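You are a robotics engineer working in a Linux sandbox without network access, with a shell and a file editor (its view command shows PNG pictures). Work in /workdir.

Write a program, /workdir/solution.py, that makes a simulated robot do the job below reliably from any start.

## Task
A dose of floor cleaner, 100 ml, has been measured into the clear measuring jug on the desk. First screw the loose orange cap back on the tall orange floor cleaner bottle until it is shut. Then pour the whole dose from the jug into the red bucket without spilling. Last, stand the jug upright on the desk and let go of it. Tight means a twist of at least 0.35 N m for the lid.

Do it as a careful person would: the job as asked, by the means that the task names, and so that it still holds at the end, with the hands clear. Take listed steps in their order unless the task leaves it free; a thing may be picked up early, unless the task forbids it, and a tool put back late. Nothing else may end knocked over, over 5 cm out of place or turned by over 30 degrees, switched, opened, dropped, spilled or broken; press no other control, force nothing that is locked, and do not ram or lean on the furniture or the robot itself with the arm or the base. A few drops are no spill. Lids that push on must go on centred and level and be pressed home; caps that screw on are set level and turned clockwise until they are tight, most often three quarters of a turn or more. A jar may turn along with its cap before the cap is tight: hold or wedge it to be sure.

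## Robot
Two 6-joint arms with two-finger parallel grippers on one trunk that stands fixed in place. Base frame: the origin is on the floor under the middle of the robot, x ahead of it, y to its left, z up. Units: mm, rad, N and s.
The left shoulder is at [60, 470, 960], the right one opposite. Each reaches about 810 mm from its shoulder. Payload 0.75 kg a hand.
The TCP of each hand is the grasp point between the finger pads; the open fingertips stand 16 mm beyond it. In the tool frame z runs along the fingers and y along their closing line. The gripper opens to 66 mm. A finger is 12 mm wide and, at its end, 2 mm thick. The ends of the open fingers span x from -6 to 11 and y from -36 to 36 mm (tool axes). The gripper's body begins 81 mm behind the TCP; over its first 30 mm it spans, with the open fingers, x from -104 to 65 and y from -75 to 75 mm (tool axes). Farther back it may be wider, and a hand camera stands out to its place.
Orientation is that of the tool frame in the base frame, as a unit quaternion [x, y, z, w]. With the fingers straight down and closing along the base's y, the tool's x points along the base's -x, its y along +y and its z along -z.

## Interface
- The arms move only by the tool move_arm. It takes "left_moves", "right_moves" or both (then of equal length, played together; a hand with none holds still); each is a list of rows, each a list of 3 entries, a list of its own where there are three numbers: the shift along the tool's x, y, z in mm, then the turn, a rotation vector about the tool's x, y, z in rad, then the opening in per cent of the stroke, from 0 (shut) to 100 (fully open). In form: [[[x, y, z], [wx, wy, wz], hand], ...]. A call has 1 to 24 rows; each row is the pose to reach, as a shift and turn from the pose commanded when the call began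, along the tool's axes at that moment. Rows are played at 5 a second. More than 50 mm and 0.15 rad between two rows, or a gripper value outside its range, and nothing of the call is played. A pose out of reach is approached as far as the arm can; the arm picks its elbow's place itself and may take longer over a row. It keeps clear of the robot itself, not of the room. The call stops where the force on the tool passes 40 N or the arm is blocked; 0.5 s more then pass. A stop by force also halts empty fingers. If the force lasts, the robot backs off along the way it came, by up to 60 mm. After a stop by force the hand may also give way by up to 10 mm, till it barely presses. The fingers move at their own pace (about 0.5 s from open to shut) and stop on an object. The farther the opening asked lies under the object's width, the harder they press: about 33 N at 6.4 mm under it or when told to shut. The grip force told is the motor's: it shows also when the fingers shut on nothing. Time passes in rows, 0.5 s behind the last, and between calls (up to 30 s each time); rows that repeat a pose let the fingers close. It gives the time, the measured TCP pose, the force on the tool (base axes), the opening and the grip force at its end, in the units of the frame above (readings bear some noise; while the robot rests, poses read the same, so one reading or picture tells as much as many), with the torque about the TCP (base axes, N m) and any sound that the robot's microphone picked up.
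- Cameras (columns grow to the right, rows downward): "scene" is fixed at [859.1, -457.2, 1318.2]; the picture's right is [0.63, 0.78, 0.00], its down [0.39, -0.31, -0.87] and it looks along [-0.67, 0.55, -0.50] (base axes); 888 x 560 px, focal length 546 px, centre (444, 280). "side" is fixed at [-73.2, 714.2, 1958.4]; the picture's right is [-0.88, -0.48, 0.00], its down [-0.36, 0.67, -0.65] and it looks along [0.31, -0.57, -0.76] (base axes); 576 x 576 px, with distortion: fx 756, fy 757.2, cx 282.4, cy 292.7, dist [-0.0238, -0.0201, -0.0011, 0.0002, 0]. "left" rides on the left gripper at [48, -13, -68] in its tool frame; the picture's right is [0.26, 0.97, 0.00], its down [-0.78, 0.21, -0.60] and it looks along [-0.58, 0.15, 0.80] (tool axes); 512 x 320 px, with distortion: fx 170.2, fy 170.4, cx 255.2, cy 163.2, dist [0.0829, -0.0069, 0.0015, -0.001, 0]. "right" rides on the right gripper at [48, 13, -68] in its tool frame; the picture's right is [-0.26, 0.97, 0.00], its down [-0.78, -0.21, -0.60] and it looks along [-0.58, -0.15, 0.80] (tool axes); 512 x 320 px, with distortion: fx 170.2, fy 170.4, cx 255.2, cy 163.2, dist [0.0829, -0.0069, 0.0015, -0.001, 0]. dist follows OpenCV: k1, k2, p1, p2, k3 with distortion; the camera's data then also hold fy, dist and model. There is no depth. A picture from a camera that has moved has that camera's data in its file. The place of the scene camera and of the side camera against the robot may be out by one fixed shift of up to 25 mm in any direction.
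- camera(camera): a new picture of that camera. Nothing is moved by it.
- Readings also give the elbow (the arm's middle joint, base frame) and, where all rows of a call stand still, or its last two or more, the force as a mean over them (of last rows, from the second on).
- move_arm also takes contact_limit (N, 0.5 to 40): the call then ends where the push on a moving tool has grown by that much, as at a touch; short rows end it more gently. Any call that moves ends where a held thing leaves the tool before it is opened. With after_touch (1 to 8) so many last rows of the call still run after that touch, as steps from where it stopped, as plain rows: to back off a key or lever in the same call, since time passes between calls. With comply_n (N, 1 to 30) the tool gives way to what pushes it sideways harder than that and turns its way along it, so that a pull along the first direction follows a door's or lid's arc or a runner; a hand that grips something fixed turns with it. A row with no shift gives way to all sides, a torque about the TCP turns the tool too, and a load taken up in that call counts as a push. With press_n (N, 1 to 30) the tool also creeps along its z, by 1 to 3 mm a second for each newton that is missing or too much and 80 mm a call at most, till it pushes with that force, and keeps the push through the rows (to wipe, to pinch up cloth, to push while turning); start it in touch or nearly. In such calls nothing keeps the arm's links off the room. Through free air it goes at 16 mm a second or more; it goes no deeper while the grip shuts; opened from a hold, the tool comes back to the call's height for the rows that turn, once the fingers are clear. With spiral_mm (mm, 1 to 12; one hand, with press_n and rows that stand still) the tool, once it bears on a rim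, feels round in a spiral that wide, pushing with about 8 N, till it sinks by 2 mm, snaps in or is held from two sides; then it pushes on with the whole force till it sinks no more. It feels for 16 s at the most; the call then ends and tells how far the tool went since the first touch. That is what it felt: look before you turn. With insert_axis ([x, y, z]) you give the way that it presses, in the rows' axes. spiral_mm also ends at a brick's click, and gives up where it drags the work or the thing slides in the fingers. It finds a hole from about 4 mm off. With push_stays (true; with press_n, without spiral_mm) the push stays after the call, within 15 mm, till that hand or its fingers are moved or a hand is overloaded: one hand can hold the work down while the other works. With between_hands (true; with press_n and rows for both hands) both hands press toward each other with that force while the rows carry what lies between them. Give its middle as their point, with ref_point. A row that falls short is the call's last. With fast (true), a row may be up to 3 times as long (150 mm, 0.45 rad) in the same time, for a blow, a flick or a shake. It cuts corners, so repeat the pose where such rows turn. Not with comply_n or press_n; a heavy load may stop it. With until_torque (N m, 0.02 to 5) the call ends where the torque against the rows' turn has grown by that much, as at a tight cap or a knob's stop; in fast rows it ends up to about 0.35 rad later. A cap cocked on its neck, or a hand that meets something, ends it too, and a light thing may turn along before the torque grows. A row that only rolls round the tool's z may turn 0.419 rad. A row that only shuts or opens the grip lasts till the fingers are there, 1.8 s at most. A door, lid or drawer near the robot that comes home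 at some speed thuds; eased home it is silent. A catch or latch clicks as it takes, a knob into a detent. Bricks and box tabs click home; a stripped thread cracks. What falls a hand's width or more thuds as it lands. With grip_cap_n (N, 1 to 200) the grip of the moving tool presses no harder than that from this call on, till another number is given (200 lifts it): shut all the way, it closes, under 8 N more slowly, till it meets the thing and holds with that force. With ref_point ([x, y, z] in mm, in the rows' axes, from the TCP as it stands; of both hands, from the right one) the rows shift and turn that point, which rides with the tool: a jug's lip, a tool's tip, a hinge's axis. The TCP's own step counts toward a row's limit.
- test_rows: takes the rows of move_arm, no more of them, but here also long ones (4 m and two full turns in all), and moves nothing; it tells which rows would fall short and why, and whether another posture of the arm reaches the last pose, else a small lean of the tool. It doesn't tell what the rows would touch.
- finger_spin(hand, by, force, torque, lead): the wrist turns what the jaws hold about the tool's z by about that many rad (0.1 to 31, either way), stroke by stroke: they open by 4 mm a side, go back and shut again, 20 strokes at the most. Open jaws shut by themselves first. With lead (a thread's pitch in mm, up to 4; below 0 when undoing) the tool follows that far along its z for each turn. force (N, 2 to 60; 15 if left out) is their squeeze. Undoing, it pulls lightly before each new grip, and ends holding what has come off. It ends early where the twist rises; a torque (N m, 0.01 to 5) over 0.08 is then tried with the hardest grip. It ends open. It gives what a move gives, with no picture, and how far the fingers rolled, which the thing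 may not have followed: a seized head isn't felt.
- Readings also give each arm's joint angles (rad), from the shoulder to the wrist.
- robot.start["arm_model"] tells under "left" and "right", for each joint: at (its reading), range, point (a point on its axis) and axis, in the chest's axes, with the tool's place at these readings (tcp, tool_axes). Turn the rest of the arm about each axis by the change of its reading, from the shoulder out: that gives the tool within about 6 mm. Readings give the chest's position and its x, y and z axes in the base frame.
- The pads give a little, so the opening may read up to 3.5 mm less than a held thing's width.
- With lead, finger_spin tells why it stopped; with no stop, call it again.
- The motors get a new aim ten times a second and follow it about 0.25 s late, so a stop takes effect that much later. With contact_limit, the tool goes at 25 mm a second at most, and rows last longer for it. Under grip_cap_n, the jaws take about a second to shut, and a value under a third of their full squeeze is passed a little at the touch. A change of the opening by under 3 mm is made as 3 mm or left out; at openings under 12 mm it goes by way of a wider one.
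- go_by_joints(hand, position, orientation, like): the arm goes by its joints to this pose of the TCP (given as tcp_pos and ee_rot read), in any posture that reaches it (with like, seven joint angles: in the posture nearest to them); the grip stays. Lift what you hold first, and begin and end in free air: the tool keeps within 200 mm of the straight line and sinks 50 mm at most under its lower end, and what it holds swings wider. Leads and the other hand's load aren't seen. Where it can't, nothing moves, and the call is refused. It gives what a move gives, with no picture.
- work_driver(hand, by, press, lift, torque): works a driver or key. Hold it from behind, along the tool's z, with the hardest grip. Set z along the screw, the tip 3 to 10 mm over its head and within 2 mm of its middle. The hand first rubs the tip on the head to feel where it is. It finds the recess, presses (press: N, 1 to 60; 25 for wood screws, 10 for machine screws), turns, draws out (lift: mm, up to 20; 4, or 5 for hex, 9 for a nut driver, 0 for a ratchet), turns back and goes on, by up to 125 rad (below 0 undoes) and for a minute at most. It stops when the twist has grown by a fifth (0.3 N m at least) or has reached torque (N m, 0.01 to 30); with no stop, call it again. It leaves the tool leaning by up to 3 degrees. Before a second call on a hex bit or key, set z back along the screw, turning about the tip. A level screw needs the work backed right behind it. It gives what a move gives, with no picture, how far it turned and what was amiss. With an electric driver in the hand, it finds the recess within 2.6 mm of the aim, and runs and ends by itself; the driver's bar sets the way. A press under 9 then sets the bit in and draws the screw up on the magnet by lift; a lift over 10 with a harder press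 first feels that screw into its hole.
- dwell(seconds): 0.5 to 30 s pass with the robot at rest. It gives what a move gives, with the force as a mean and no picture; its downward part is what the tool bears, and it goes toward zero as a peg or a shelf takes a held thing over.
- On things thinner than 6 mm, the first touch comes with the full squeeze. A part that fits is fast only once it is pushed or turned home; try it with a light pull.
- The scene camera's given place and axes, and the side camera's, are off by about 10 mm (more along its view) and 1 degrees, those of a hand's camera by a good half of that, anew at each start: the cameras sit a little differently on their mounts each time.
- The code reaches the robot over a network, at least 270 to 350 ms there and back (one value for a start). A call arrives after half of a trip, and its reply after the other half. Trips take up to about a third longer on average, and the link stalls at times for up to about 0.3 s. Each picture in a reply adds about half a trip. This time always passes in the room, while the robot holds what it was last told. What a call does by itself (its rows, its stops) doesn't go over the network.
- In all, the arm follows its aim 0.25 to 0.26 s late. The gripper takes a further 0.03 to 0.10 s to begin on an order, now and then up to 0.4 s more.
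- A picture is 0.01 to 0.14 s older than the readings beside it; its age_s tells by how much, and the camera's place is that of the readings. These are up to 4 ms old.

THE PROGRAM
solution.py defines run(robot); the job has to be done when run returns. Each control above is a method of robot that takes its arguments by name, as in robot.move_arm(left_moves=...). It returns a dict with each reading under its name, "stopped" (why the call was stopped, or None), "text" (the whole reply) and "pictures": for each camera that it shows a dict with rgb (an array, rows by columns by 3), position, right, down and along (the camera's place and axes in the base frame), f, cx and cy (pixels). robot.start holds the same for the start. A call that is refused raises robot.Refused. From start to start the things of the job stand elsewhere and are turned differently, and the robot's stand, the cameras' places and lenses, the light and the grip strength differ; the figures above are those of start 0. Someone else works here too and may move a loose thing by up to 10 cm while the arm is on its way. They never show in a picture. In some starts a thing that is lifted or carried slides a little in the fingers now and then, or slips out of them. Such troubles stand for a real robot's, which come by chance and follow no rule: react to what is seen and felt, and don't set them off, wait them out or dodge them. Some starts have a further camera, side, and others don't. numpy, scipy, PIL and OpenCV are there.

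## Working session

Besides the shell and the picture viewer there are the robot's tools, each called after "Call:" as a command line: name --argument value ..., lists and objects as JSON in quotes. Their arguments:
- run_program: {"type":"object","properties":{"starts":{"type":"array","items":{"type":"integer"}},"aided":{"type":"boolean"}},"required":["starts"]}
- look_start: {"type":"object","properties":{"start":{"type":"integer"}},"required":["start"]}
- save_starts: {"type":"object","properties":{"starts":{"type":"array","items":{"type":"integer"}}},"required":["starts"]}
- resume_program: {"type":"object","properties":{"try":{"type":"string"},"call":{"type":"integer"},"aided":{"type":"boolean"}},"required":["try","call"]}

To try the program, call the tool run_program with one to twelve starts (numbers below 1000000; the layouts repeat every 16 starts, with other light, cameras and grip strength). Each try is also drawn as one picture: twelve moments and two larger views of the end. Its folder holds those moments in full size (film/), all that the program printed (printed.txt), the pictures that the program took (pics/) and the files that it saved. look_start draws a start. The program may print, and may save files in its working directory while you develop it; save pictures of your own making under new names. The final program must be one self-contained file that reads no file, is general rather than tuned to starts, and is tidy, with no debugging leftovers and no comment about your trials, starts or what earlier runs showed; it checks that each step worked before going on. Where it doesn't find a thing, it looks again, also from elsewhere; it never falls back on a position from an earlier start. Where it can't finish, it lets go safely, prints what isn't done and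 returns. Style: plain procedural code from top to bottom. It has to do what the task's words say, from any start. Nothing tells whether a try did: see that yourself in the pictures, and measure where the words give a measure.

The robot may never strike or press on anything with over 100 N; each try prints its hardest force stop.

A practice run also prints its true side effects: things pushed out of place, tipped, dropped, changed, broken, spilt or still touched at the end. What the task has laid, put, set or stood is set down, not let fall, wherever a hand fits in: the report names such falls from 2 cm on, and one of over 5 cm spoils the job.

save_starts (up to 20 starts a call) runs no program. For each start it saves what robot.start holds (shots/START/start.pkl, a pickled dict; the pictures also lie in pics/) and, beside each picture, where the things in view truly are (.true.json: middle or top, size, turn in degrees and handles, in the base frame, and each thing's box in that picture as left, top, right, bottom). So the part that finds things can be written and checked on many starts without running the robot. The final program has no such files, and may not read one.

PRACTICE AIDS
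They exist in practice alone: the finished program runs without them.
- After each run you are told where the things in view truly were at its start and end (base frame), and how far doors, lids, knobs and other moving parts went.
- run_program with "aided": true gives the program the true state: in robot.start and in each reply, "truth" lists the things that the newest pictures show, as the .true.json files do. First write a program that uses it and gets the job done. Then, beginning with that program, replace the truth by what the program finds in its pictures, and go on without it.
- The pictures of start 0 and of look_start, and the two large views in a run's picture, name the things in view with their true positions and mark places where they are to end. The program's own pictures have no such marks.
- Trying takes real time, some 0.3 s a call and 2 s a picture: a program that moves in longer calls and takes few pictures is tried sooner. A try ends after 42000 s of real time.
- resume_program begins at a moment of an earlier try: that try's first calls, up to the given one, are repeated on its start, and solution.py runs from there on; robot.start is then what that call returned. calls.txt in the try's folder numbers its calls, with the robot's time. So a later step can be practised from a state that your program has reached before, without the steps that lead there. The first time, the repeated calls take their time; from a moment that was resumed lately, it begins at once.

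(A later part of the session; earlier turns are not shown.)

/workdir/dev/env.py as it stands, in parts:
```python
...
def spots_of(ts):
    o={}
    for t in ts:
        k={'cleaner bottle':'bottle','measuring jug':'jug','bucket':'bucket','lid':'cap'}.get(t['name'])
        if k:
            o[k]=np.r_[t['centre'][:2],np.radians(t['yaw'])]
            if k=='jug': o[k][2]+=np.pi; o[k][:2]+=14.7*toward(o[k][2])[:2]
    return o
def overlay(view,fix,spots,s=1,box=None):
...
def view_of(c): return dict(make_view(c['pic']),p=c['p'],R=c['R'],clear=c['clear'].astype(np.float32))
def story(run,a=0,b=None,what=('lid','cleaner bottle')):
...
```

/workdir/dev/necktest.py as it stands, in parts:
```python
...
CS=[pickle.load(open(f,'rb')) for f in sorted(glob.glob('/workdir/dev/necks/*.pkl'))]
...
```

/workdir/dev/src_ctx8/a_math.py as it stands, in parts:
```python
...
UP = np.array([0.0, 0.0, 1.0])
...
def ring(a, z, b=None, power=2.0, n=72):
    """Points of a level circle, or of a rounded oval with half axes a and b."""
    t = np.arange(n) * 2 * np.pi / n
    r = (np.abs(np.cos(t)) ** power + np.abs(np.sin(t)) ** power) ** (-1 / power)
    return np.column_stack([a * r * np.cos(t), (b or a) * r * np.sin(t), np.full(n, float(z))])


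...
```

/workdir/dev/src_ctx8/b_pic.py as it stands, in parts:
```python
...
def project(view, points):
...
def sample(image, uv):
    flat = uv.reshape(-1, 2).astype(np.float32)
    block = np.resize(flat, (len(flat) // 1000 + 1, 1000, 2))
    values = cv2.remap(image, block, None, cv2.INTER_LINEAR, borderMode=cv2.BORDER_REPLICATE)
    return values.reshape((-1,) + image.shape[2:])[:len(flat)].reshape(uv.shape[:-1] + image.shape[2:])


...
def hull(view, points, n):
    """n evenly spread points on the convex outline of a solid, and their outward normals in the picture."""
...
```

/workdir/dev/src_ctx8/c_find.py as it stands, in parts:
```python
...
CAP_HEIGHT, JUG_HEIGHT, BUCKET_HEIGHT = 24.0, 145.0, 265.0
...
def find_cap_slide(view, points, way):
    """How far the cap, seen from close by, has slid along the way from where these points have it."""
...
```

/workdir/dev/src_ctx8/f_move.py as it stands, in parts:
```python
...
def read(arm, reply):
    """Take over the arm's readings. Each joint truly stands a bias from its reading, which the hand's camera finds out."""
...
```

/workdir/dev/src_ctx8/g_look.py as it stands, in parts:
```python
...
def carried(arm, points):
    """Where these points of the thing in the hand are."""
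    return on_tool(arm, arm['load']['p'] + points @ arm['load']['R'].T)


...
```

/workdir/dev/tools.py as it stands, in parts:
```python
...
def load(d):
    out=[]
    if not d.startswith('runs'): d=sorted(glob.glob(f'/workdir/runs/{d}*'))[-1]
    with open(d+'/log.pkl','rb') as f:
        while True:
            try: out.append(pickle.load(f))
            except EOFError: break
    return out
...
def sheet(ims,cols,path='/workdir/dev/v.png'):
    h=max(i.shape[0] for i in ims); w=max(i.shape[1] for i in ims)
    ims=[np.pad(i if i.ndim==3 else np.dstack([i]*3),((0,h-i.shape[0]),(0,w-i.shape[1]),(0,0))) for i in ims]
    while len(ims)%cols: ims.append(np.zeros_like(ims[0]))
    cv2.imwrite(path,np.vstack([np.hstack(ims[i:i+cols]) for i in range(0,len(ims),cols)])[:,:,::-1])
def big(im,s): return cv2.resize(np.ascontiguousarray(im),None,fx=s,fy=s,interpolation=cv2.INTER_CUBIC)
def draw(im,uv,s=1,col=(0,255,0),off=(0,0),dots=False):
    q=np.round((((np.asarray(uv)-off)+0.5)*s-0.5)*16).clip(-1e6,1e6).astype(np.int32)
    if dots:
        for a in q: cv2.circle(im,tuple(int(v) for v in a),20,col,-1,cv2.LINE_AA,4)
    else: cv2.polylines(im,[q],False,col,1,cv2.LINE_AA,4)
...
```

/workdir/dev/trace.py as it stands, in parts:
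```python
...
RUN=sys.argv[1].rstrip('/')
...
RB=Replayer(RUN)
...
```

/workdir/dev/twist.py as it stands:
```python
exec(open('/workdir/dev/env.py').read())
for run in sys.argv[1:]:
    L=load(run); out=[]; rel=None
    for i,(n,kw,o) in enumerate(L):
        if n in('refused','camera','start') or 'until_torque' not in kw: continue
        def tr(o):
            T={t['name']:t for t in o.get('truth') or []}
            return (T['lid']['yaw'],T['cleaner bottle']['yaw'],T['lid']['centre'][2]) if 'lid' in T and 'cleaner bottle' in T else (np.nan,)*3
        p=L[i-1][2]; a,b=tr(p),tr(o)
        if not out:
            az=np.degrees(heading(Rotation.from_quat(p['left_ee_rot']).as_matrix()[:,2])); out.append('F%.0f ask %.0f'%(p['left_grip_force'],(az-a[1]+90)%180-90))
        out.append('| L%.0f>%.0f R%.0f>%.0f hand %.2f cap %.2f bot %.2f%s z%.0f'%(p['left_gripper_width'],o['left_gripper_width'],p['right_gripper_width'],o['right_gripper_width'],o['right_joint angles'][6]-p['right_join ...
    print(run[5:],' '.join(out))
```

```bash
cd /workdir; cat dev/rimtest.py; cat dev/tools.py; cat dev/inhand.py; cat dev/hook_necks.py; ls dev
```

```text
exec(open('/workdir/dev/env.py').read())
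def scores(view,off,rad,mode):
    slides=np.arange(-10,46,1.0)
    rim=ring(rad,JUG_HEIGHT,n=240)+off
    pts=rim-slides[:,None,None]*UP
    uv=project(view,pts); along=np.gradient(uv,axis=1); normal=normals(uv,uv+along)
    length=np.minimum(np.linalg.norm(along,axis=2),6)*sample(view['clear'],uv)
    t=np.arange(-8,8.1,1)
    prof=sample(view['grey'],uv+t[:,None,None,None]*normal)
    k=np.ones(mode)/mode
    from scipy.ndimage import uniform_filter1d
    prof=uniform_filter1d(prof,mode,axis=2,mode='wrap')
    ridge=np.abs(2*prof[2:-2]-prof[:-4]-prof[4:])
    ridge=np.sqrt(np.minimum(ridge[3:-3].max(0),.2))
    return slides,(ridge*length).sum(1)/np.maximum(length.sum(1),200)
V=[]
for f in sorted(glob.glob('/workdir/dev/rims/%s.pkl'%(sys.argv[1] if len(sys.argv)>1 else '*'))):
    v=pickle.load(open(f,'rb')); v['clear']=v['clear'].astype(np.float32); v['grey']=np.log(cv2.GaussianBlur(v['image'].astype(np.float32).mean(2),(0,0),.8)+25); V.append(v)
print(' '*12,' '.join('%7s'%(v['run'].split('start')[1]) for v in V))
for tang,inw,rad,mode in ((4,2.5,57,5),(4,2.5,57,11),(4,1,57,11),(4,1,58.5,11),(2,1,57,11),(6,1,57,11),(4,0,57,11)):
    o=[]
    for v in V:
        x=np.cross(UP,toward(v['pours'])); x*=np.sign(x@(v['p']+58*toward(v['pours'])))
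        s,sc=scores(v,tang*x-inw*toward(v['pours']),rad,mode); k=sc.argmax(); o.append('%3d/%3d'%(s[k],100*sc[k]/sc[np.abs(s-s[k])>8].max()))
    print('%-12s'%str((tang,inw,rad,mode)).replace(' ','')[1:-1],' '.join(o))
import pickle, json, glob, sys, os
import numpy as np, cv2
from scipy.spatial.transform import Rotation as Rot
from scipy.optimize import least_squares
np.set_printoptions(precision=2, suppress=True, linewidth=170)
def load(d):
    out=[]
    if not d.startswith('runs'): d=sorted(glob.glob(f'/workdir/runs/{d}*'))[-1]
    with open(d+'/log.pkl','rb') as f:
        while True:
            try: out.append(pickle.load(f))
            except EOFError: break
    return out
def camR(c):
    R=np.column_stack([c['right'],c['down'],c['along']]); u,_,v=np.linalg.svd(R); return u@v
def camK(c): return np.array([[c['f'],0,c['cx']],[0,c.get('fy',c['f']),c['cy']],[0,0,1.]]), np.array(c.get('dist',np.zeros(5)),float)
def proj(c,P,R=None,p=None):
    R=camR(c) if R is None else R; p=c['position'] if p is None else p
    X=(np.atleast_2d(P)-p)@R; K,d=camK(c)
    return cv2.projectPoints(X.reshape(-1,1,3).astype(float),np.zeros(3),np.zeros(3),K,d)[0].reshape(-1,2)
def circle(c,r,n=60):
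    a=np.linspace(0,2*np.pi,n); return np.array(c,float)+r*np.column_stack([np.cos(a),np.sin(a),0*a])
def sheet(ims,cols,path='/workdir/dev/v.png'):
    h=max(i.shape[0] for i in ims); w=max(i.shape[1] for i in ims)
    ims=[np.pad(i if i.ndim==3 else np.dstack([i]*3),((0,h-i.shape[0]),(0,w-i.shape[1]),(0,0))) for i in ims]
    while len(ims)%cols: ims.append(np.zeros_like(ims[0]))
    cv2.imwrite(path,np.vstack([np.hstack(ims[i:i+cols]) for i in range(0,len(ims),cols)])[:,:,::-1])
def big(im,s): return cv2.resize(np.ascontiguousarray(im),None,fx=s,fy=s,interpolation=cv2.INTER_CUBIC)
def draw(im,uv,s=1,col=(0,255,0),off=(0,0),dots=False):
    q=np.round((((np.asarray(uv)-off)+0.5)*s-0.5)*16).clip(-1e6,1e6).astype(np.int32)
    if dots:
        for a in q: cv2.circle(im,tuple(int(v) for v in a),20,col,-1,cv2.LINE_AA,4)
    else: cv2.polylines(im,[q],False,col,1,cv2.LINE_AA,4)
def pics(L): return [(i,n,c) for i,(name,kw,o) in enumerate(L) for n,c in (o.get('pictures') or {}).items()]
exec(open('/workdir/dev/env.py').read())
for run in sys.argv[1:]:
    L=load(run); out=[]; held=False
    for i,(n,kw,o) in enumerate(L):
        if n in('refused','camera','start'): continue
        T={t['name']:t for t in o.get('truth') or []}
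        j=T.get('measuring jug'); w=o['left_gripper_width']
        if j and w<24 and o['left_grip_force']>10:
            R=Rotation.from_quat(o['left_ee_rot']).as_matrix(); c=(np.array(j['centre'])-o['left_tcp_pos'])@R
            if not held: R0=R; held=True; out.append('F%.0f w%.1f'%(o['left_grip_force'],w))
            hand_tilt=np.degrees(np.arccos(np.clip((R@R0.T)[2,2],-1,1)))
            s='%d:%d/%.0f%s'%(i,j['tilt'],hand_tilt,c.round().astype(int).tolist())
            if len(kw.get('left_moves',[]))>5 or len(out)<2: out.append(s.replace(' ',''))
        else: held=False
    print(run[5:],' '.join(out[:2]+out[2::2]))
_fs=find_shift; _fn=find_neck; C={}; AR=[]
def find_neck(right,R): AR[:]=[right]; return _fn(right,R)
def find_shift(view,points,colour,reach):
    if colour=='warm':
        C.clear(); a=AR[0]; t={t['name']:t for t in RB.L[RB.n][2]['truth']}
        C.update(run=RUN,n=RB.n,pic=RB.L[RB.n][2]['pictures']['right'],p=view['p'],R=view['R'],clear=view['clear']>.5,cap=points,ap=a['p'],aR=a['R'],load=dict(a['load'],trail=None,p=a['load']['p'].copy()),things={k:v.copy() for k,v in a['things'].items()},lid=np.array(t['lid']['centre']),bottle=T()['bottle'])
        pickle.dump(C,open('/workdir/dev/necks/%s_%d.pkl'%(RUN.split('/')[-1],RB.n),'wb'))
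    return _fs(view,points,colour,reach)
def tighten_cap(r,l): raise StopIteration('x')
base.py
build.sh
calib.py
cases
cases.py
db.py
db2.py
e1.py
e10.py
e11.py
e12.py
e13.py
e14.py
e15.py
e16.py
e17.py
e18.py
e2.py
e3.py
e4.py
e5.py
e6.py
e7.py
e8.py
e9.py
env.py
fing.py
headtest.py
hook_necks.py
inhand.py
lagdata.py
loctest.py
log.py
mot.py
necks
necktest.py
plantest.py
prof.py
reffix.py
rep.py
rims
rimtest.py
scene0.png
scene1.png
scene2.png
scene3.png
src_ctx4
src_ctx6a
src_ctx7
src_ctx8
sub.py
survtest.py
tools.py
trace.py
twist.py
v.png
v2.png
vis0.py
vistest.py
wrap.py
```

```bash
cd /workdir; mkdir -p dev/rims2; cat > dev/hook_rims.py <<'EOF'
_cj=check_jug; _hv=hand_view; VV=[]
def hand_view(arm):
    v=_hv(arm); VV[:]=[v]; return v
def check_jug(left):
    r=_cj(left); v=VV[0]; t={t['name']:t for t in RB.L[RB.n][2].get('truth') or []}
    c=dict(run=RUN,n=RB.n,pic=RB.L[RB.n][2]['pictures']['left'],p=v['p'],R=v['R'],clear=v['clear']>.5,ap=left['p'],aR=left['R'],load=dict(left['load'],trail=None,p=left['load']['p'].copy()),jug=t.get('measuring jug'),res=r,width=left['width'],first=not left['load']['trail'])
    pickle.dump(c,open('/workdir/dev/rims2/%s_%03d.pkl'%(RUN.split('/')[-1],RB.n),'wb')); return r
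EOF
for s in 6 14 15 8 2 1; do python3 dev/trace.py runs/036_start$s "$(cat dev/hook_rims.py)" >/dev/null & [ $s = 14 -o $s = 8 ] && wait; done; wait; ls dev/rims2
```

```text
036_start14_244.pkl
036_start14_247.pkl
036_start14_312.pkl
036_start14_315.pkl
036_start14_377.pkl
036_start14_380.pkl
036_start14_445.pkl
036_start14_448.pkl
036_start15_208.pkl
036_start15_211.pkl
036_start15_215.pkl
036_start15_218.pkl
036_start15_221.pkl
036_start15_231.pkl
036_start1_166.pkl
036_start1_169.pkl
036_start1_232.pkl
036_start1_235.pkl
036_start1_296.pkl
036_start1_299.pkl
036_start1_360.pkl
036_start1_363.pkl
036_start1_426.pkl
036_start1_429.pkl
036_start2_227.pkl
036_start2_230.pkl
036_start2_233.pkl
036_start2_236.pkl
036_start2_239.pkl
036_start2_249.pkl
036_start6_260.pkl
036_start6_263.pkl
036_start6_266.pkl
036_start6_270.pkl
036_start6_273.pkl
036_start6_283.pkl
036_start8_214.pkl
036_start8_217.pkl
036_start8_220.pkl
036_start8_223.pkl
036_start8_226.pkl
036_start8_236.pkl
```

```bash
cd /workdir; cat > /tmp/t.py <<'EOF'
exec(open('/workdir/dev/env.py').read())
ims=[]
for k in ('14_244','14_247','1_166','1_169','6_270','15_211'):
    c=pickle.load(open(f'/workdir/dev/rims2/036_start{k}.pkl','rb')); v=view_of(c); arm=dict(p=c['ap'],R=c['aR'],load=c['load'])
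    im=big(v['image'].astype(np.uint8),1.25); down=-c['aR']@c['load']['R']@UP
    rim=carried(arm,ring(58,JUG_HEIGHT,n=120))
    draw(im,project(v,rim)[::2],1.25,dots=True); draw(im,project(v,rim+c['res'][0]*down)[::2],1.25,(255,0,255),dots=True)
    cv2.putText(im,k,(4,390),0,.7,(255,255,0),2); ims.append(im)
sheet(ims,2)
EOF
python3 /tmp/t.py
```

```text
(no output)
```

View /workdir/dev/v.png

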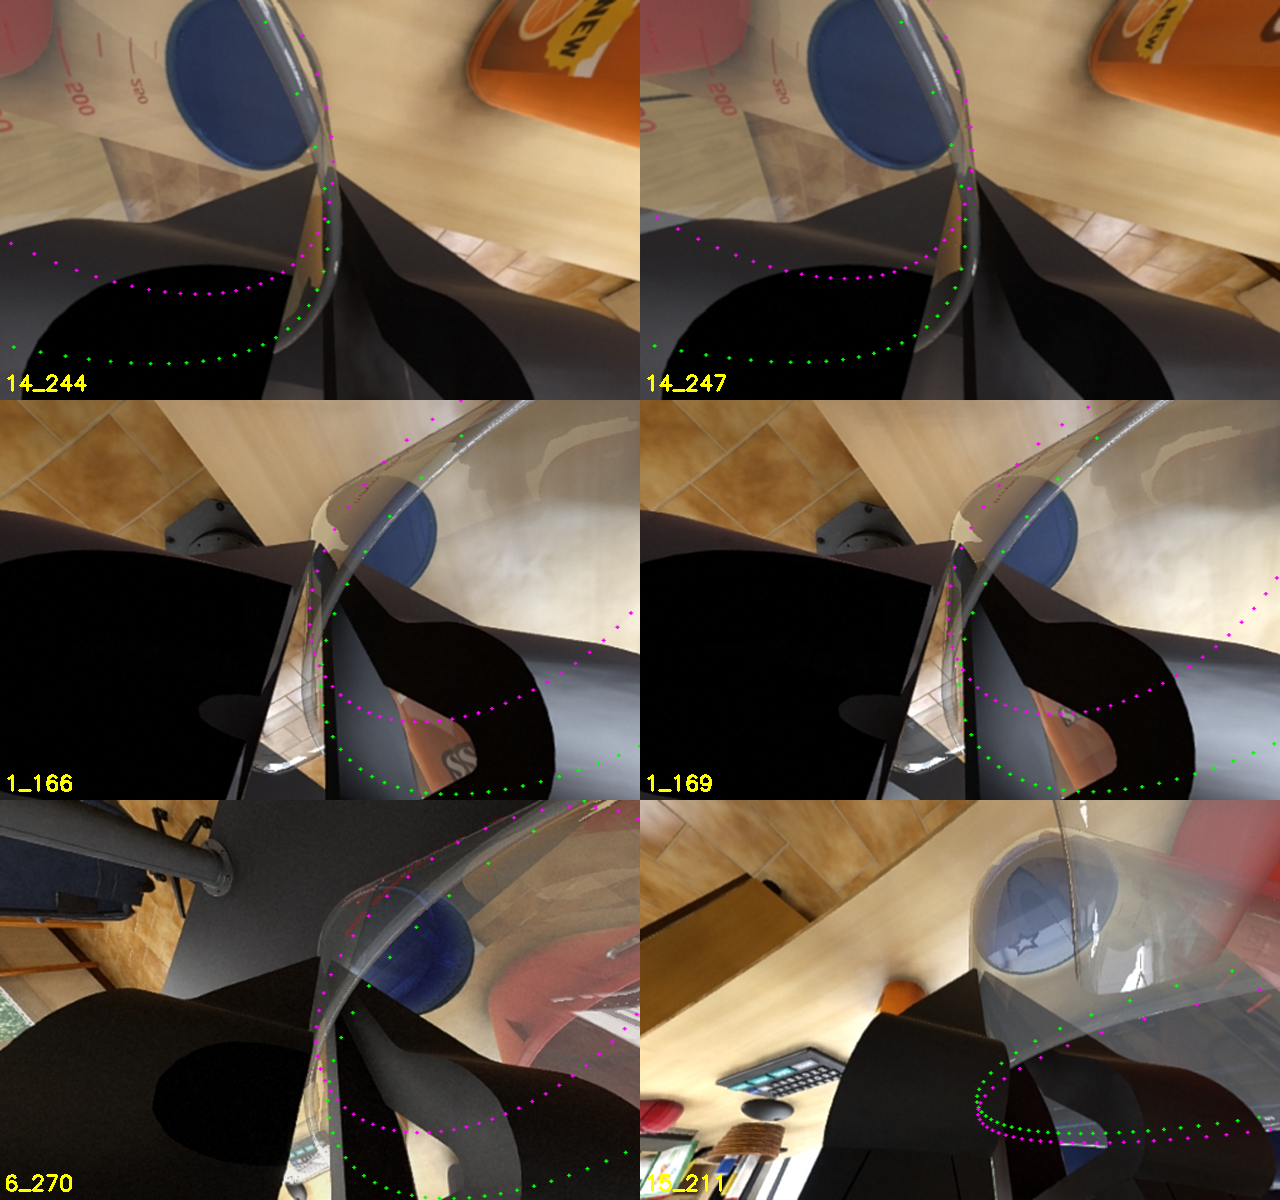

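```bash
cd /workdir; cat > dev/slides.py <<'EOF'
exec(open('/workdir/dev/env.py').read())
# in-hand drift of held things, from truth
for run in sys.argv[1:]:
    try: L=load(run)
    except Exception as e: continue
    out=[]; held={}
    for i,(n,kw,o) in enumerate(L):
        if n in('refused','start'): continue
        if n!='camera': last=o
        elif 'last' not in dir(): continue
        T={t['name']:t for t in o.get('truth') or []}
        for h in ('left','right'):
            w=last[h+'_gripper_width']; name=None
            if last[h+'_grip_force']>10: name='measuring jug' if w<25 and h=='left' else 'lid' if h=='right' and w>35.5 else 'cleaner bottle' if h=='right' and w>28 else None
            if not name:
                if h in held:
                    H=held.pop(h)
                    if H['up']>8: out.append('%s(%.0fs%s)'%(H['name'].split()[-1],last['t']-H['t'],''.join(H['ev'])))
                continue
            if name not in T: continue
            R=Rotation.from_quat(last[h+'_ee_rot']).as_matrix(); c=(np.array(T[name]['centre'])-last[h+'_tcp_pos'])@R
            if h not in held: held[h]=dict(name=name,c=c,t=last['t'],z=last[h+'_tcp_pos'][2],up=0,ev=[],tl=last['t'])
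            H=held[h]; d=c-H['c']; H['up']=max(H['up'],last[h+'_tcp_pos'][2]-H['z'])
            if abs(d[2])>6.5: H['ev'].append(' #%d t%.0f-%.0f %s tilt%d'%(i,H['tl']-H['t'],last['t']-H['t'],str(d.round().astype(int).tolist()).replace(' ',''),T[name].get('tilt',-1)))
            H['c']=c; H['tl']=last['t']
    print(run[5:],' '.join(out))
EOF
python3 dev/slides.py runs/034* runs/035* runs/036*
```

```text
034_start11 lid(56s) jug(77s #154 t2-9 [4,4,7] tilt22)
034_start2 bottle(22s) lid(82s) bottle(25s) lid(77s) lid(70s) jug(77s)
034_start6 bottle(20s)
034_start7 bottle(22s) lid(56s) jug(80s)
034_start8 lid(61s) jug(115s #201 t97-98 [-29,-5,-11] tilt9)
034_start9 bottle(21s) lid(59s) jug(91s)
035_start0 bottle(21s) lid(63s) jug(82s)
035_start10 bottle(30s) lid(67s) jug(77s #221 t12-16 [-1,-1,8] tilt54 #230 t53-58 [-1,1,10] tilt2)
035_start12 bottle(31s #28 t11-15 [-2,-4,14] tilt0) lid(64s) jug(79s #201 t17-23 [4,-1,8] tilt71 #207 t48-54 [1,1,7] tilt33)
035_start13 bottle(30s) lid(62s) jug(82s)
035_start14 bottle(22s) lid(68s) jug(38s #204 t2-9 [-4,0,33] tilt20 #210 t23-29 [-10,311,-154] tilt86 #212 t30-36 [-182,-470,436] tilt86)
035_start15 
035_start25 bottle(27s) lid(72s) jug(84s)
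035_start6 jug(36s) lid(70s) jug(84s)
036_start1 lid(73s) jug(42s) jug(41s) jug(41s) jug(44s) jug(40s)
036_start14 bottle(38s) lid(65s) jug(44s) jug(41s) jug(44s) jug(37s #446 t0-4 [2,0,11] tilt1)
036_start15 bottle(27s) lid(55s) jug(106s)
036_start2 bottle(30s) lid(76s) jug(96s)
036_start6 jug(44s) bottle(29s) lid(62s) jug(111s)
036_start8 bottle(32s) lid(71s) jug(112s)
```

```bash
cd /workdir
cat > dev/dosetest.py <<'EOF'
exec(open('/workdir/dev/env.py').read())
grid=np.array(list(product(range(-60,61,3),range(-60,61,3),np.arange(3.5,100,3))),float)
INSIDE=grid[np.hypot(grid[:,0],grid[:,1])<47+0.075*grid[:,2]]
def dose_of(arm):
    P=carried(arm,INSIDE); return P[np.argsort(P[:,2])[:4300]]
def match(view,points,shifts,colour):
    rim,normal=hull(view,points,72)
    uv=project(view,rim+shifts[:,None])
    step=sample(view[colour],uv-2*normal)-sample(view[colour],uv+2*normal)
    return (sample(view['clear'],uv)*np.sqrt(step.clip(0))).mean(1)
ims=[]; run=None
for f in sorted(glob.glob('/workdir/dev/rims2/*.pkl')):
    c=pickle.load(open(f,'rb')); v=view_of(c); arm=dict(p=c['ap'],R=c['aR'],load=c['load']); Rj=c['aR']@c['load']['R']
    tilt=np.degrees(np.arccos(Rj[2,2]))
    if c['run']!=run: run=c['run']; print('\n',run[5:],end=' ')
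    D=dose_of(arm); G=np.array(list(product(np.arange(-9,9.1,1.5),np.arange(-9,9.1,1.5),np.arange(-40,12,2.))))
    sc=match(v,D,G@Rj.T,'blue')-0.02*(G[:,:2]**2).sum(1)/81; k=sc.argmax()
    print('| t%.0f %.0f (%.0f,%.0f) %.2f'%(tilt,-G[k,2],*G[k,:2],sc[k]),end=' ')
    im=v['image'].astype(np.uint8)[0:220,110:400].copy(); draw(im,project(v,hull(v,D+Rj@G[k],40)[0]),1,off=(110,0),dots=True); cv2.putText(im,f[-10:-4],(4,210),0,.5,(255,255,0),1)
    if 'start14' not in f and 'start1_' not in f or len(ims)%2 or 1: ims.append(im)
sheet(ims[6:8]+ims[8:14]+ims[14:16]+ims[24:],5)
EOF
python3 dev/dosetest.py; python3 - <<'EOF'
exec(open('/workdir/dev/env.py').read())
print(); story('runs/035_start14',208,216,('measuring jug',))
for i,(n,kw,o) in list(enumerate(load('runs/035_start14')))[208:216]:
    if n!='camera': print(i,o['left_gripper_width'],o['stopped'])
EOF
```

```text
 036_start14 | t0 -8 (-2,0) 0.52 | t1 -8 (-2,-2) 0.52 | t0 -6 (-2,0) 0.51 | t1 -8 (-2,-2) 0.52 | t0 -0 (-2,2) 0.60 | t2 -2 (0,-2) 0.56 | t0 -2 (-2,0) 0.55 | t1 6 (2,0) 0.56 
 036_start15 | t0 -4 (2,-2) 0.39 | t1 -6 (2,-2) 0.41 | t12 -6 (2,-3) 0.45 | t35 -2 (6,-2) 0.35 | t55 -0 (6,-2) 0.38 | t1 12 (4,-2) 0.27 
 036_start1 | t0 -8 (-3,0) 0.29 | t1 -8 (-2,-2) 0.27 | t0 -8 (-3,0) 0.28 | t0 -6 (-3,0) 0.27 | t0 -10 (-3,-2) 0.31 | t1 -8 (-2,-2) 0.29 | t0 -10 (-4,0) 0.29 | t1 -6 (-3,-2) 0.29 | t0 -8 (-3,-2) 0.30 | t2 -10 (-2,-2) 0.29 
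 036_start2 | t1 -0 (-9,-3) 0.39 | t1 -4 (-3,-2) 0.42 | t12 -4 (-2,0) 0.44 | t35 -0 (-3,-2) 0.50 | t55 4 (-4,-3) 0.46 | t1 14 (-6,-6) 0.22 
 036_start6 | t0 2 (3,-6) 0.26 | t2 -0 (4,-8) 0.27 | t0 2 (4,-8) 0.27 | t35 -4 (6,-2) 0.43 | t55 -2 (4,8) 0.27 | t1 -6 (9,3) 0.12 
 036_start8 | t0 -2 (0,0) 0.32 | t2 -2 (0,-2) 0.32 | t1 -2 (0,-2) 0.33 | t35 4 (3,0) 0.38 | t55 4 (6,-2) 0.44 | t0 16 (3,0) 0.26 
208 cam s jug [279,163,1085] y-169.0 t52
209 L24 [356,242,1180] [15,-3,0] q2 1.65 w3  jug [328,179,1094] y-166.0 t67
210 L24 [375,299,1176] [3,1,0] q2 1.86 w0 STOP jug [405,324,800] y162.0 t86
211 R4 [259,-450,1172] [1,1,3] q2 1.62 w66  jug [407,323,800] y162.0 t86
212 L22 [239,439,1176] [2,-2,-7] q2 1.63 w0  jug [407,323,800] y162.0 t86
213 L4 [239,439,1176] [1,-1,-7] q2 1.63 w66  jug [406,323,800] y162.0 t86
214 cam s jug [406,323,800] y162.0 t86
215 cam s jug [406,323,800] y162.0 t86
209 2.6 None
210 0.0 stopped in row 23 (left hand): the held thing left the tool; the commanded pose is now the measured one
211 0.0 None
212 0.0 None
213 65.6 None
```

View /workdir/dev/v.png

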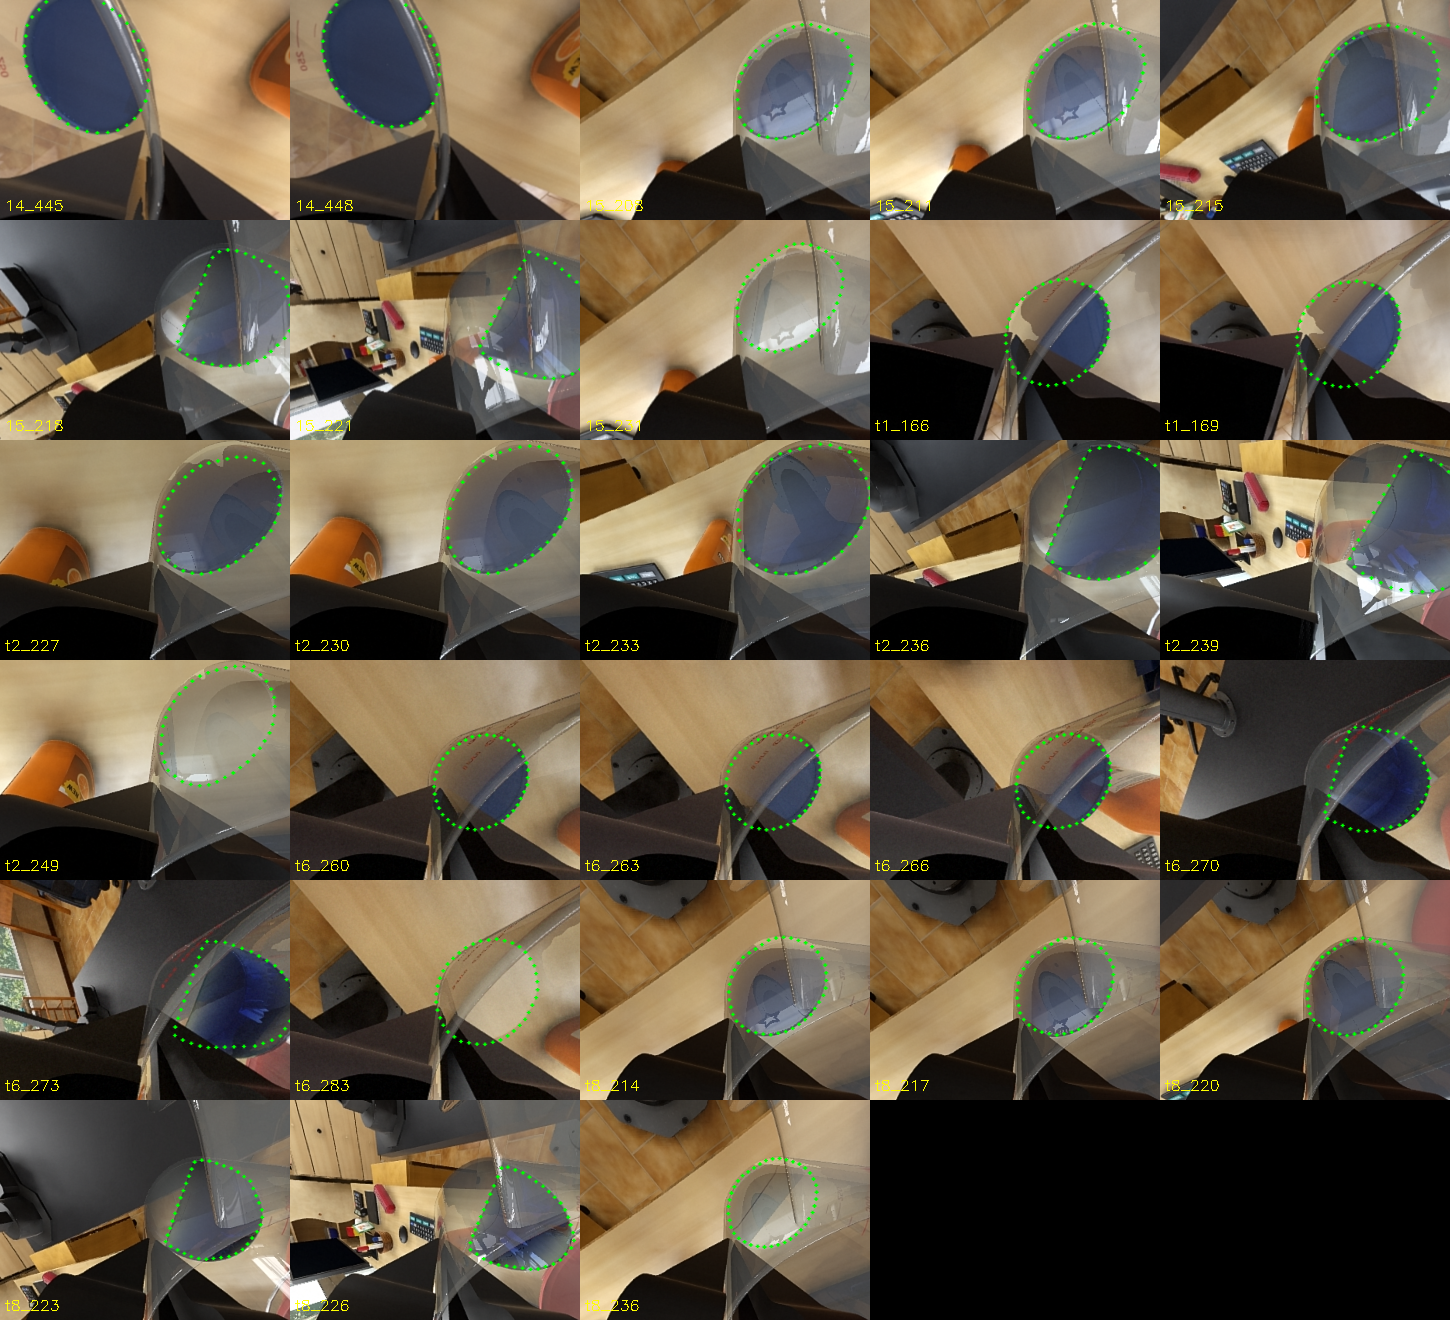

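```bash
cd /workdir; cat > /tmp/t.py <<'EOF'
exec(open('/workdir/dev/env.py').read())
ims=[]
for k in ('8_236','15_231','2_249','6_283'):
    c=pickle.load(open(f'/workdir/dev/rims2/036_start{k}.pkl','rb'))
    ims.append(big(c['pic']['rgb'][0:150,230:400],2))
print(c['jug'])
sheet(ims,4)
L=load('runs/036_start8')
for i,(n,kw,o) in list(enumerate(L))[226:236]:
    T={t['name']:t for t in o.get('truth') or []}
    print(i,n,o.get('t'),T.get('measuring jug',{}).get('tilt'),o.get('text','')[-150:].replace('\n',' ') if n=='dwell' else '')
print(T.get('bucket'))
EOF
python3 /tmp/t.py
```

```text
{'name': 'measuring jug', 'centre': [301.0, -20.0, 837.0], 'size': [173.0, 120.0, 145.0], 'yaw': -180.0, 'tilt': 7, 'foot_top_z': [753.0, 921.0], 'handles': [[220.0, -20.0, 835.0]]}
226 camera None 55 
227 move_arm 423.7 73 
228 move_arm 429.4 97 
229 move_arm 432.1 105 
230 dwell 436.9 105  1.972, 0.182] right_elbow: [-24.0, -475.1, 1254.0] chest position: [-0.1, 0.2, 960.1] chest axes: [[1.0, 0.0, 0.0], [0.0, 1.0, 0.0], [0.0, 0.0, 1.0]]
231 move_arm 442.7 82 
232 move_arm 448.4 61 
233 move_arm 454.1 34 
234 move_arm 460.0 1 
235 move_arm 462.3 1 
{'name': 'bucket', 'centre': [396.0, 310.0, 862.0], 'size': [260.0, 256.0, 265.0], 'yaw': -97.0, 'tilt': 0, 'foot_top_z': [730.0, 995.0]}
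```

View /workdir/dev/v.png

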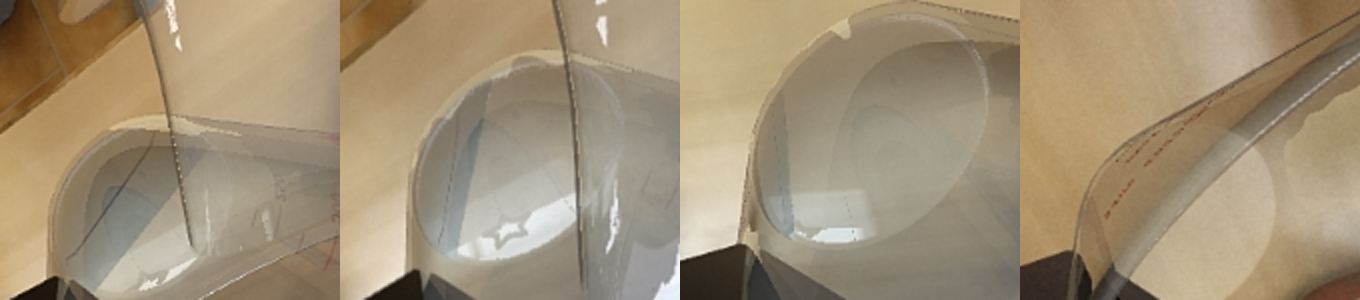

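```bash
cd /workdir; cat > /tmp/t.py <<'EOF'
exec(open('/workdir/dev/necktest.py').read().split("if __name__")[0])
def outline_match(view, points, shifts, colour):
    rim, normal = hull(view, points, 72)
    uv = project(view, rim + shifts[:, None])
    step = sample(view[colour], uv - 1.5 * normal) - sample(view[colour], uv + 1.5 * normal)
    return (sample(view['clear'], uv) * np.sqrt(step.clip(0))).mean(1)
for c in CS:
    v=view_of(c); Rl=c['aR']@c['load']['R']; o=[]
    for off in (0,10):
        P=c['cap']+off*Rl[:,2]
        o.append(find_cap_slide(v,P,-Rl[:,2])-off)
        for lat in (0,1.5,3):
            G=np.array(list(product(np.arange(-lat,lat+.1,1.5),np.arange(-lat,lat+.1,1.5),np.arange(-20,6,1.))))
            sc=outline_match(v,P,G@Rl.T,'warm')-0.02*(G[:,:2]**2).sum(1)/9; o.append(-G[sc.argmax(),2]-off)
    print(c['run'][7:],np.array(o))
EOF
python3 /tmp/t.py; python3 dev/twist.py runs/036*
```

```text
4_start11 [1. 2. 2. 2. 1. 2. 2. 2.]
4_start2 [ 2. -0.  9.  6.  2.  0.  9.  6.]
4_start2 [ 0. -1.  6.  4.  0. -1.  6.  4.]
4_start2 [1. 2. 5. 5. 1. 2. 5. 5.]
4_start6 [0. 1. 1. 1. 0. 1. 1. 1.]
4_start7 [ 0.  1. -3. -3.  0.  1. -3. -3.]
4_start8 [-3. -4. -4. -4. -3. -4. -4. -4.]
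4_start9 [ 0. -0. -0. -0.  0.  0.  0.  0.]
5_start0 [-1. -1. -1. -1. -1. -1. -1. -1.]
5_start10 [-1. -0. -0. -0. -1.  0. -1. -1.]
5_start12 [ 0. -0.  2.  2.  0.  0.  2.  2.]
5_start13 [-1. -1. -2. -2. -1. -1. -2. -2.]
5_start14 [ 1.  1. -0. -0.  1.  1.  0.  0.]
5_start25 [-1.  3. -4. -4. -1. -2. -4. -4.]
5_start6 [-1.  1. -5. -5. -1.  1. -5. -5.]
036_start1 F32 ask -2 | L42>41 R38>38 hand 2.39 cap 2.39 bot -0.00 z972 | L42>42 R38>38 hand 2.35 cap 2.36 bot -0.00 z970 | L42>42 R38>38 hand 0.17 cap 0.16 bot -0.00! z970
036_start14 F27 ask 7 | L45>45 R39>39 hand 2.39 cap 2.39 bot -0.00 z972 | L45>45 R38>38 hand 2.28 cap 2.23 bot 0.05! z970 | L45>45 R38>38 hand 0.05 cap 0.05 bot -0.00! z970
036_start15 F32 ask -2 | L43>43 R38>38 hand 2.39 cap 2.37 bot -0.00 z972 | L43>43 R38>38 hand 2.31 cap 2.23 bot 0.07! z970 | L43>43 R38>38 hand 0.06 cap 0.05 bot -0.00! z970
036_start2 F22 ask -2 | L43>43 R38>38 hand 2.39 cap 2.39 bot -0.00 z972 | L43>43 R38>38 hand 2.39 cap 2.39 bot -0.00 z971 | L43>43 R39>38 hand 1.70 cap 1.40 bot 0.03! z970 | L43>43 R38>38 hand 0.11 cap -0.00 bot 0.09! z970
036_start6 F32 ask -2 | L43>43 R38>38 hand 2.39 cap 2.39 bot -0.00 z971 | L43>43 R38>38 hand 2.36 cap 2.20 bot 0.02 z970 | L43>43 R38>38 hand 0.20 cap 0.03 bot -0.00! z970
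036_start8 F22 ask -1 | L43>43 R39>39 hand 2.39 cap 2.39 bot -0.00 z972 | L43>43 R38>38 hand 2.36 cap 2.37 bot -0.00 z970 | L43>42 R38>38 hand 0.28 cap 0.10 bot 0.16! z970
```

```bash
cd /workdir; python3 dev/trace.py runs/036_start14 'looks(165,215)'; python3 -c "
exec(open('/workdir/dev/env.py').read())
story('runs/036_start2',76,128)" | cut -c1-130
```

```text
197 r  fix [18 -1  0] [ 1 12 -4] b [  8   6  -2  25   4 -14] buc[-10   1] shu[-9  1] jug[-9  0]0.02
199 r  fix [1 0 0] [ 4  4 -2] b [  7   6  -2  30   2 -11] buc[-11   1] shu[-11   3] jug[-10   1]0.02
202 l  fix [ 0 -1 -1] [-6  3  6] b [ 31  -6  16 -41 -40  11] buc[-8  1] shu[-12   2] jug[-11   1]0.02
204 l  fix [-2  0  0] [ 2 -6 -2] b [ 37  -9  18 -47 -41  13] buc[-6 -1] shu[-11   3] jug[-9  1]0.00
210 l jug fix [0 0 0] [0 0 0] b [ 37  -9  18 -47 -41  13] 
Trouble in pouring the dose: the jug is not where it was.
end: past
76 R24 [390,-162,1000] [1,2,-7] q2 1.85 w37  lid [392,-147,996] y154.0 t51 bot [461,-92,854] y170.0 t0
77 R24 [408,-178,1099] [-1,0,-10] q2 1.55 w38  lid [415,-174,1092] y-9.0 t29 bot [461,-92,854] y170.0 t0
78 R18 [441,-173,1052] [-8,-1,-2] q2 1.38 w38  lid [438,-168,1042] y-68.0 t27 bot [461,-92,854] y170.0 t0
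79 cam s lid [438,-168,1042] y-68.0 t27 bot [461,-92,854] y170.0 t0
80 cam r lid [438,-168,1042] y-68.0 t27 bot [461,-92,854] y170.0 t0
81 R3 [441,-158,1004] [5,0,6] q2 1.46 w38  lid [438,-154,993] y-67.0 t24 bot [461,-92,854] y170.0 t0
82 R2 [443,-157,1009] [-17,-8,-5] q2 1.44 w38  lid [440,-152,999] y-69.0 t25 bot [461,-92,854] y170.0 t0
83 R2 [443,-156,1015] [2,0,-7] q2 1.44 w38  lid [441,-152,1005] y-69.0 t25 bot [461,-92,854] y170.0 t0
84 R2 [444,-155,1008] [-8,-6,1] q2 1.43 w38  lid [441,-150,998] y-69.0 t25 bot [461,-92,854] y170.0 t0
85 cam r lid [441,-150,998] y-69.0 t25 bot [461,-92,854] y170.0 t0
86 R8 [483,-111,1027] [-21,-13,-8] q2 1.06 w38  lid [480,-106,1017] y-69.0 t25 bot [461,-92,854] y170.0 t0
87 R2 [482,-109,1024] [6,2,8] q2 1.07 w38  lid [479,-104,1015] y-68.0 t25 bot [461,-92,854] y170.0 t0
88 R2 [482,-108,1022] [-18,-9,-5] q2 1.07 w38  lid [479,-103,1013] y-69.0 t25 bot [461,-92,854] y170.0 t0
89 R5 [482,-108,1016] [7,3,6] q2 1.08 w38  lid [479,-103,1006] y-69.0 t25 bot [461,-92,854] y170.0 t0
90 R1 [482,-108,1013] [6,3,7] q2 1.09 w38  lid [479,-103,1004] y-69.0 t25 bot [461,-92,854] y170.0 t0
91 R1 [482,-108,1012] [7,4,8] q2 1.09 w38  lid [479,-103,1003] y-69.0 t25 bot [461,-92,854] y170.0 t0
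92 R1 [482,-109,1010] [6,3,6] q2 1.10 w38  lid [479,-104,1001] y-69.0 t25 bot [461,-92,854] y170.0 t0
93 R1 [482,-109,1009] [6,3,7] q2 1.10 w38  lid [479,-104,1000] y-69.0 t25 bot [461,-92,854] y170.0 t0
94 R1 [482,-108,1009] [6,3,7] q2 1.10 w38  lid [479,-103,999] y-69.0 t25 bot [461,-92,854] y170.0 t0
95 R1 [483,-108,1008] [5,3,7] q2 1.11 w38  lid [480,-103,998] y-69.0 t25 bot [461,-92,854] y170.0 t0
96 R1 [482,-109,1004] [6,3,6] q2 1.12 w38  lid [479,-104,994] y-69.0 t25 bot [461,-92,854] y170.0 t0
97 R1 [482,-109,1002] [8,4,8] q2 1.13 w38  lid [478,-104,992] y-69.0 t25 bot [461,-92,854] y170.0 t0
98 R1 [482,-109,1001] [5,3,7] q2 1.13 w38  lid [479,-104,991] y-69.0 t25 bot [461,-92,854] y170.0 t0
99 R1 [482,-109,1001] [3,2,6] q2 1.13 w38  lid [479,-104,991] y-69.0 t25 bot [461,-92,854] y170.0 t0
100 R1 [482,-109,999] [4,4,7] q2 1.14 w38  lid [479,-104,989] y-69.0 t25 bot [461,-92,854] y170.0 t0
101 R1 [482,-109,998] [7,4,7] q2 1.14 w38  lid [479,-104,988] y-69.0 t25 bot [461,-92,854] y170.0 t0
102 R1 [482,-109,997] [10,4,10] q2 1.15 w38  lid [479,-104,987] y-69.0 t25 bot [461,-92,854] y170.0 t0
103 R1 [483,-108,997] [8,2,8] q2 1.15 w38  lid [480,-104,987] y-69.0 t25 bot [461,-92,854] y170.0 t0
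104 R1 [483,-108,996] [4,2,9] q2 1.15 w38  lid [480,-104,987] y-69.0 t25 bot [461,-91,854] y170.0 t0
105 R1 [483,-108,996] [10,4,11] q2 1.15 w38  lid [480,-103,987] y-69.0 t25 bot [461,-91,854] y170.0 t1
106 R1 [483,-108,996] [11,4,12] q2 1.15 w38  lid [480,-104,986] y-69.0 t25 bot [461,-91,854] y170.0 t0
107 R1 [483,-108,995] [7,2,12] q2 1.15 w38  lid [480,-104,986] y-69.0 t25 bot [461,-91,854] y170.0 t1
108 R2 [480,-109,996] [-4,-2,-9] q2 1.15 w38  lid [477,-105,986] y-68.0 t25 bot [461,-92,854] y170.0 t0
109 R2 [482,-109,999] [-2,-2,-9] q2 1.14 w38  lid [479,-105,989] y-69.0 t25 bot [461,-92,854] y170.0 t0
110 R8 [470,-97,1001] [1,-2,-8] q2 1.14 w38  lid [467,-92,991] y-67.0 t24 bot [461,-91,854] y170.0 t1
111 R3 [468,-96,994] [22,11,3] q2 1.19 w38  lid [465,-92,984] y-68.0 t20 bot [461,-91,854] y170.0 t1
112 R3 [467,-94,993] [1,-1,-8] q2 1.18 w38  lid [464,-90,983] y-68.0 t16 bot [461,-90,854] y170.0 t1
113 R3 [466,-92,993] [8,3,-4] q2 1.18 w38  lid [463,-88,982] y-67.0 t13 bot [461,-90,854] y170.0 t1
114 R2 [466,-90,999] [21,15,4] q2 1.19 w38  lid [464,-87,988] y-67.0 t8 bot [462,-89,854] y170.0 t1
115 R4 [466,-90,995] [-16,-17,-6] q2 1.18 w38  lid [463,-87,984] y-67.0 t4 bot [462,-90,854] y170.0 t1
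116 R3 [465,-89,992] [4,3,7] q2 1.18 w38  lid [463,-86,980] y-67.0 t3 bot [462,-90,854] y170.0 t1
117 R2 [470,-94,990] [5,6,7] q2 1.19 w38  lid [468,-92,978] y-67.0 t3 bot [464,-92,855] y170.0 t1
118 R1 [470,-94,990] [0,2,6] q2 1.19 w38  lid [468,-92,978] y-67.0 t3 bot [464,-92,855] y170.0 t1
119 R1 [470,-94,988] [3,5,8] q2 1.19 w38  lid [468,-92,977] y-67.0 t3 bot [464,-92,855] y170.0 t1
120 R1 [470,-95,985] [5,6,8] q2 1.20 w38  lid [468,-92,973] y-67.0 t1 bot [466,-94,855] y170.0 t1
121 R1 [470,-94,985] [12,11,12] q2 1.21 w38  lid [468,-92,973] y-67.0 t1 bot [466,-93,855] y170.0 t1
122 R1 [470,-94,985] [11,11,14] q2 1.21 w38  lid [468,-91,973] y-67.0 t1 bot [466,-93,855] y170.0 t1
123 R1 [471,-93,985] [11,12,15] q2 1.21 w37  lid [469,-90,973] y-67.0 t1 bot [466,-93,855] y170.0 t1
124 R1 [471,-92,985] [11,11,15] q2 1.21 w37  lid [469,-90,973] y-67.0 t1 bot [466,-92,855] y170.0 t2
125 R1 [471,-92,985] [2,4,10] q2 1.22 w37  lid [469,-90,973] y-67.0 t2 bot [467,-92,855] y170.0 t2
126 R4 [472,-94,980] [1,2,4] q2 1.22 w66  lid [464,-95,972] y-67.0 t0 bot [464,-95,854] y170.0 t0
127 R5 [455,-119,1049] [-1,0,-10] q2 1.18 w66  lid [464,-95,972] y-67.0 t0 bot [464,-95,854] y170.0 t0
```

View /workdir/dev/v.png

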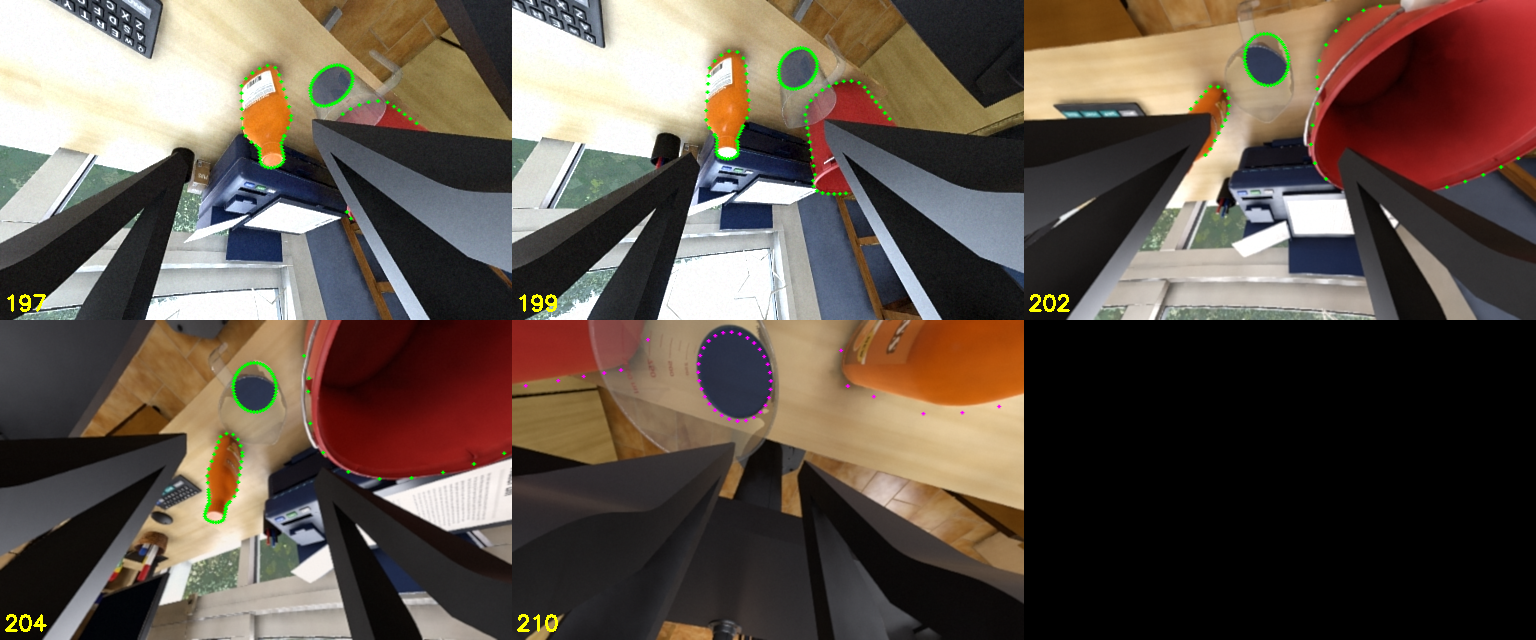

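```bash
cd /workdir; cat > /tmp/h.py <<'EOF'
_fit=fit
def fit(view,spots,known,doubt,start):
    r=_fit(view,spots,known,doubt,start)
    if RB.n==N:
        print('start',start.round(2),'fix',r[0].round(2),{k:np.round(v,2).tolist() for k,v in r[3].items()},'sd',np.sqrt(np.diag(doubt)).round(3))
        im=overlay(view,r[0],r[2]); IMS.append(im)
    if RB.n>N: raise StopIteration('x')
    return r
EOF
python3 dev/trace.py runs/036_start14 "N=210
$(cat /tmp/h.py)"
```

```text
start [-5  0  0  0  0  0] fix [-2.36 -0.87 -1.26  0.    0.   -0.  ] {'bucket': [0.09, 0.06], 'shut': [0.08, 0.07], 'jug': [0.83, 0.29]} sd [3.   2.39 2.82 0.01 0.01 0.01]
start [-5  0  0  0  0  0] fix [-2.4  -0.85 -1.14  0.    0.   -0.  ] {'shut': [0.08, 0.07], 'jug': [0.83, 0.28]} sd [3.   2.39 2.82 0.01 0.01 0.01]
start [-5  0  0  0  0  0] fix [-1.28 -0.65 -1.17  0.    0.    0.  ] {'jug': [0.82, 0.27]} sd [3.   2.39 2.82 0.01 0.01 0.01]
Trouble in pouring the dose: the jug is not where it was.
end: generator raised StopIteration
```

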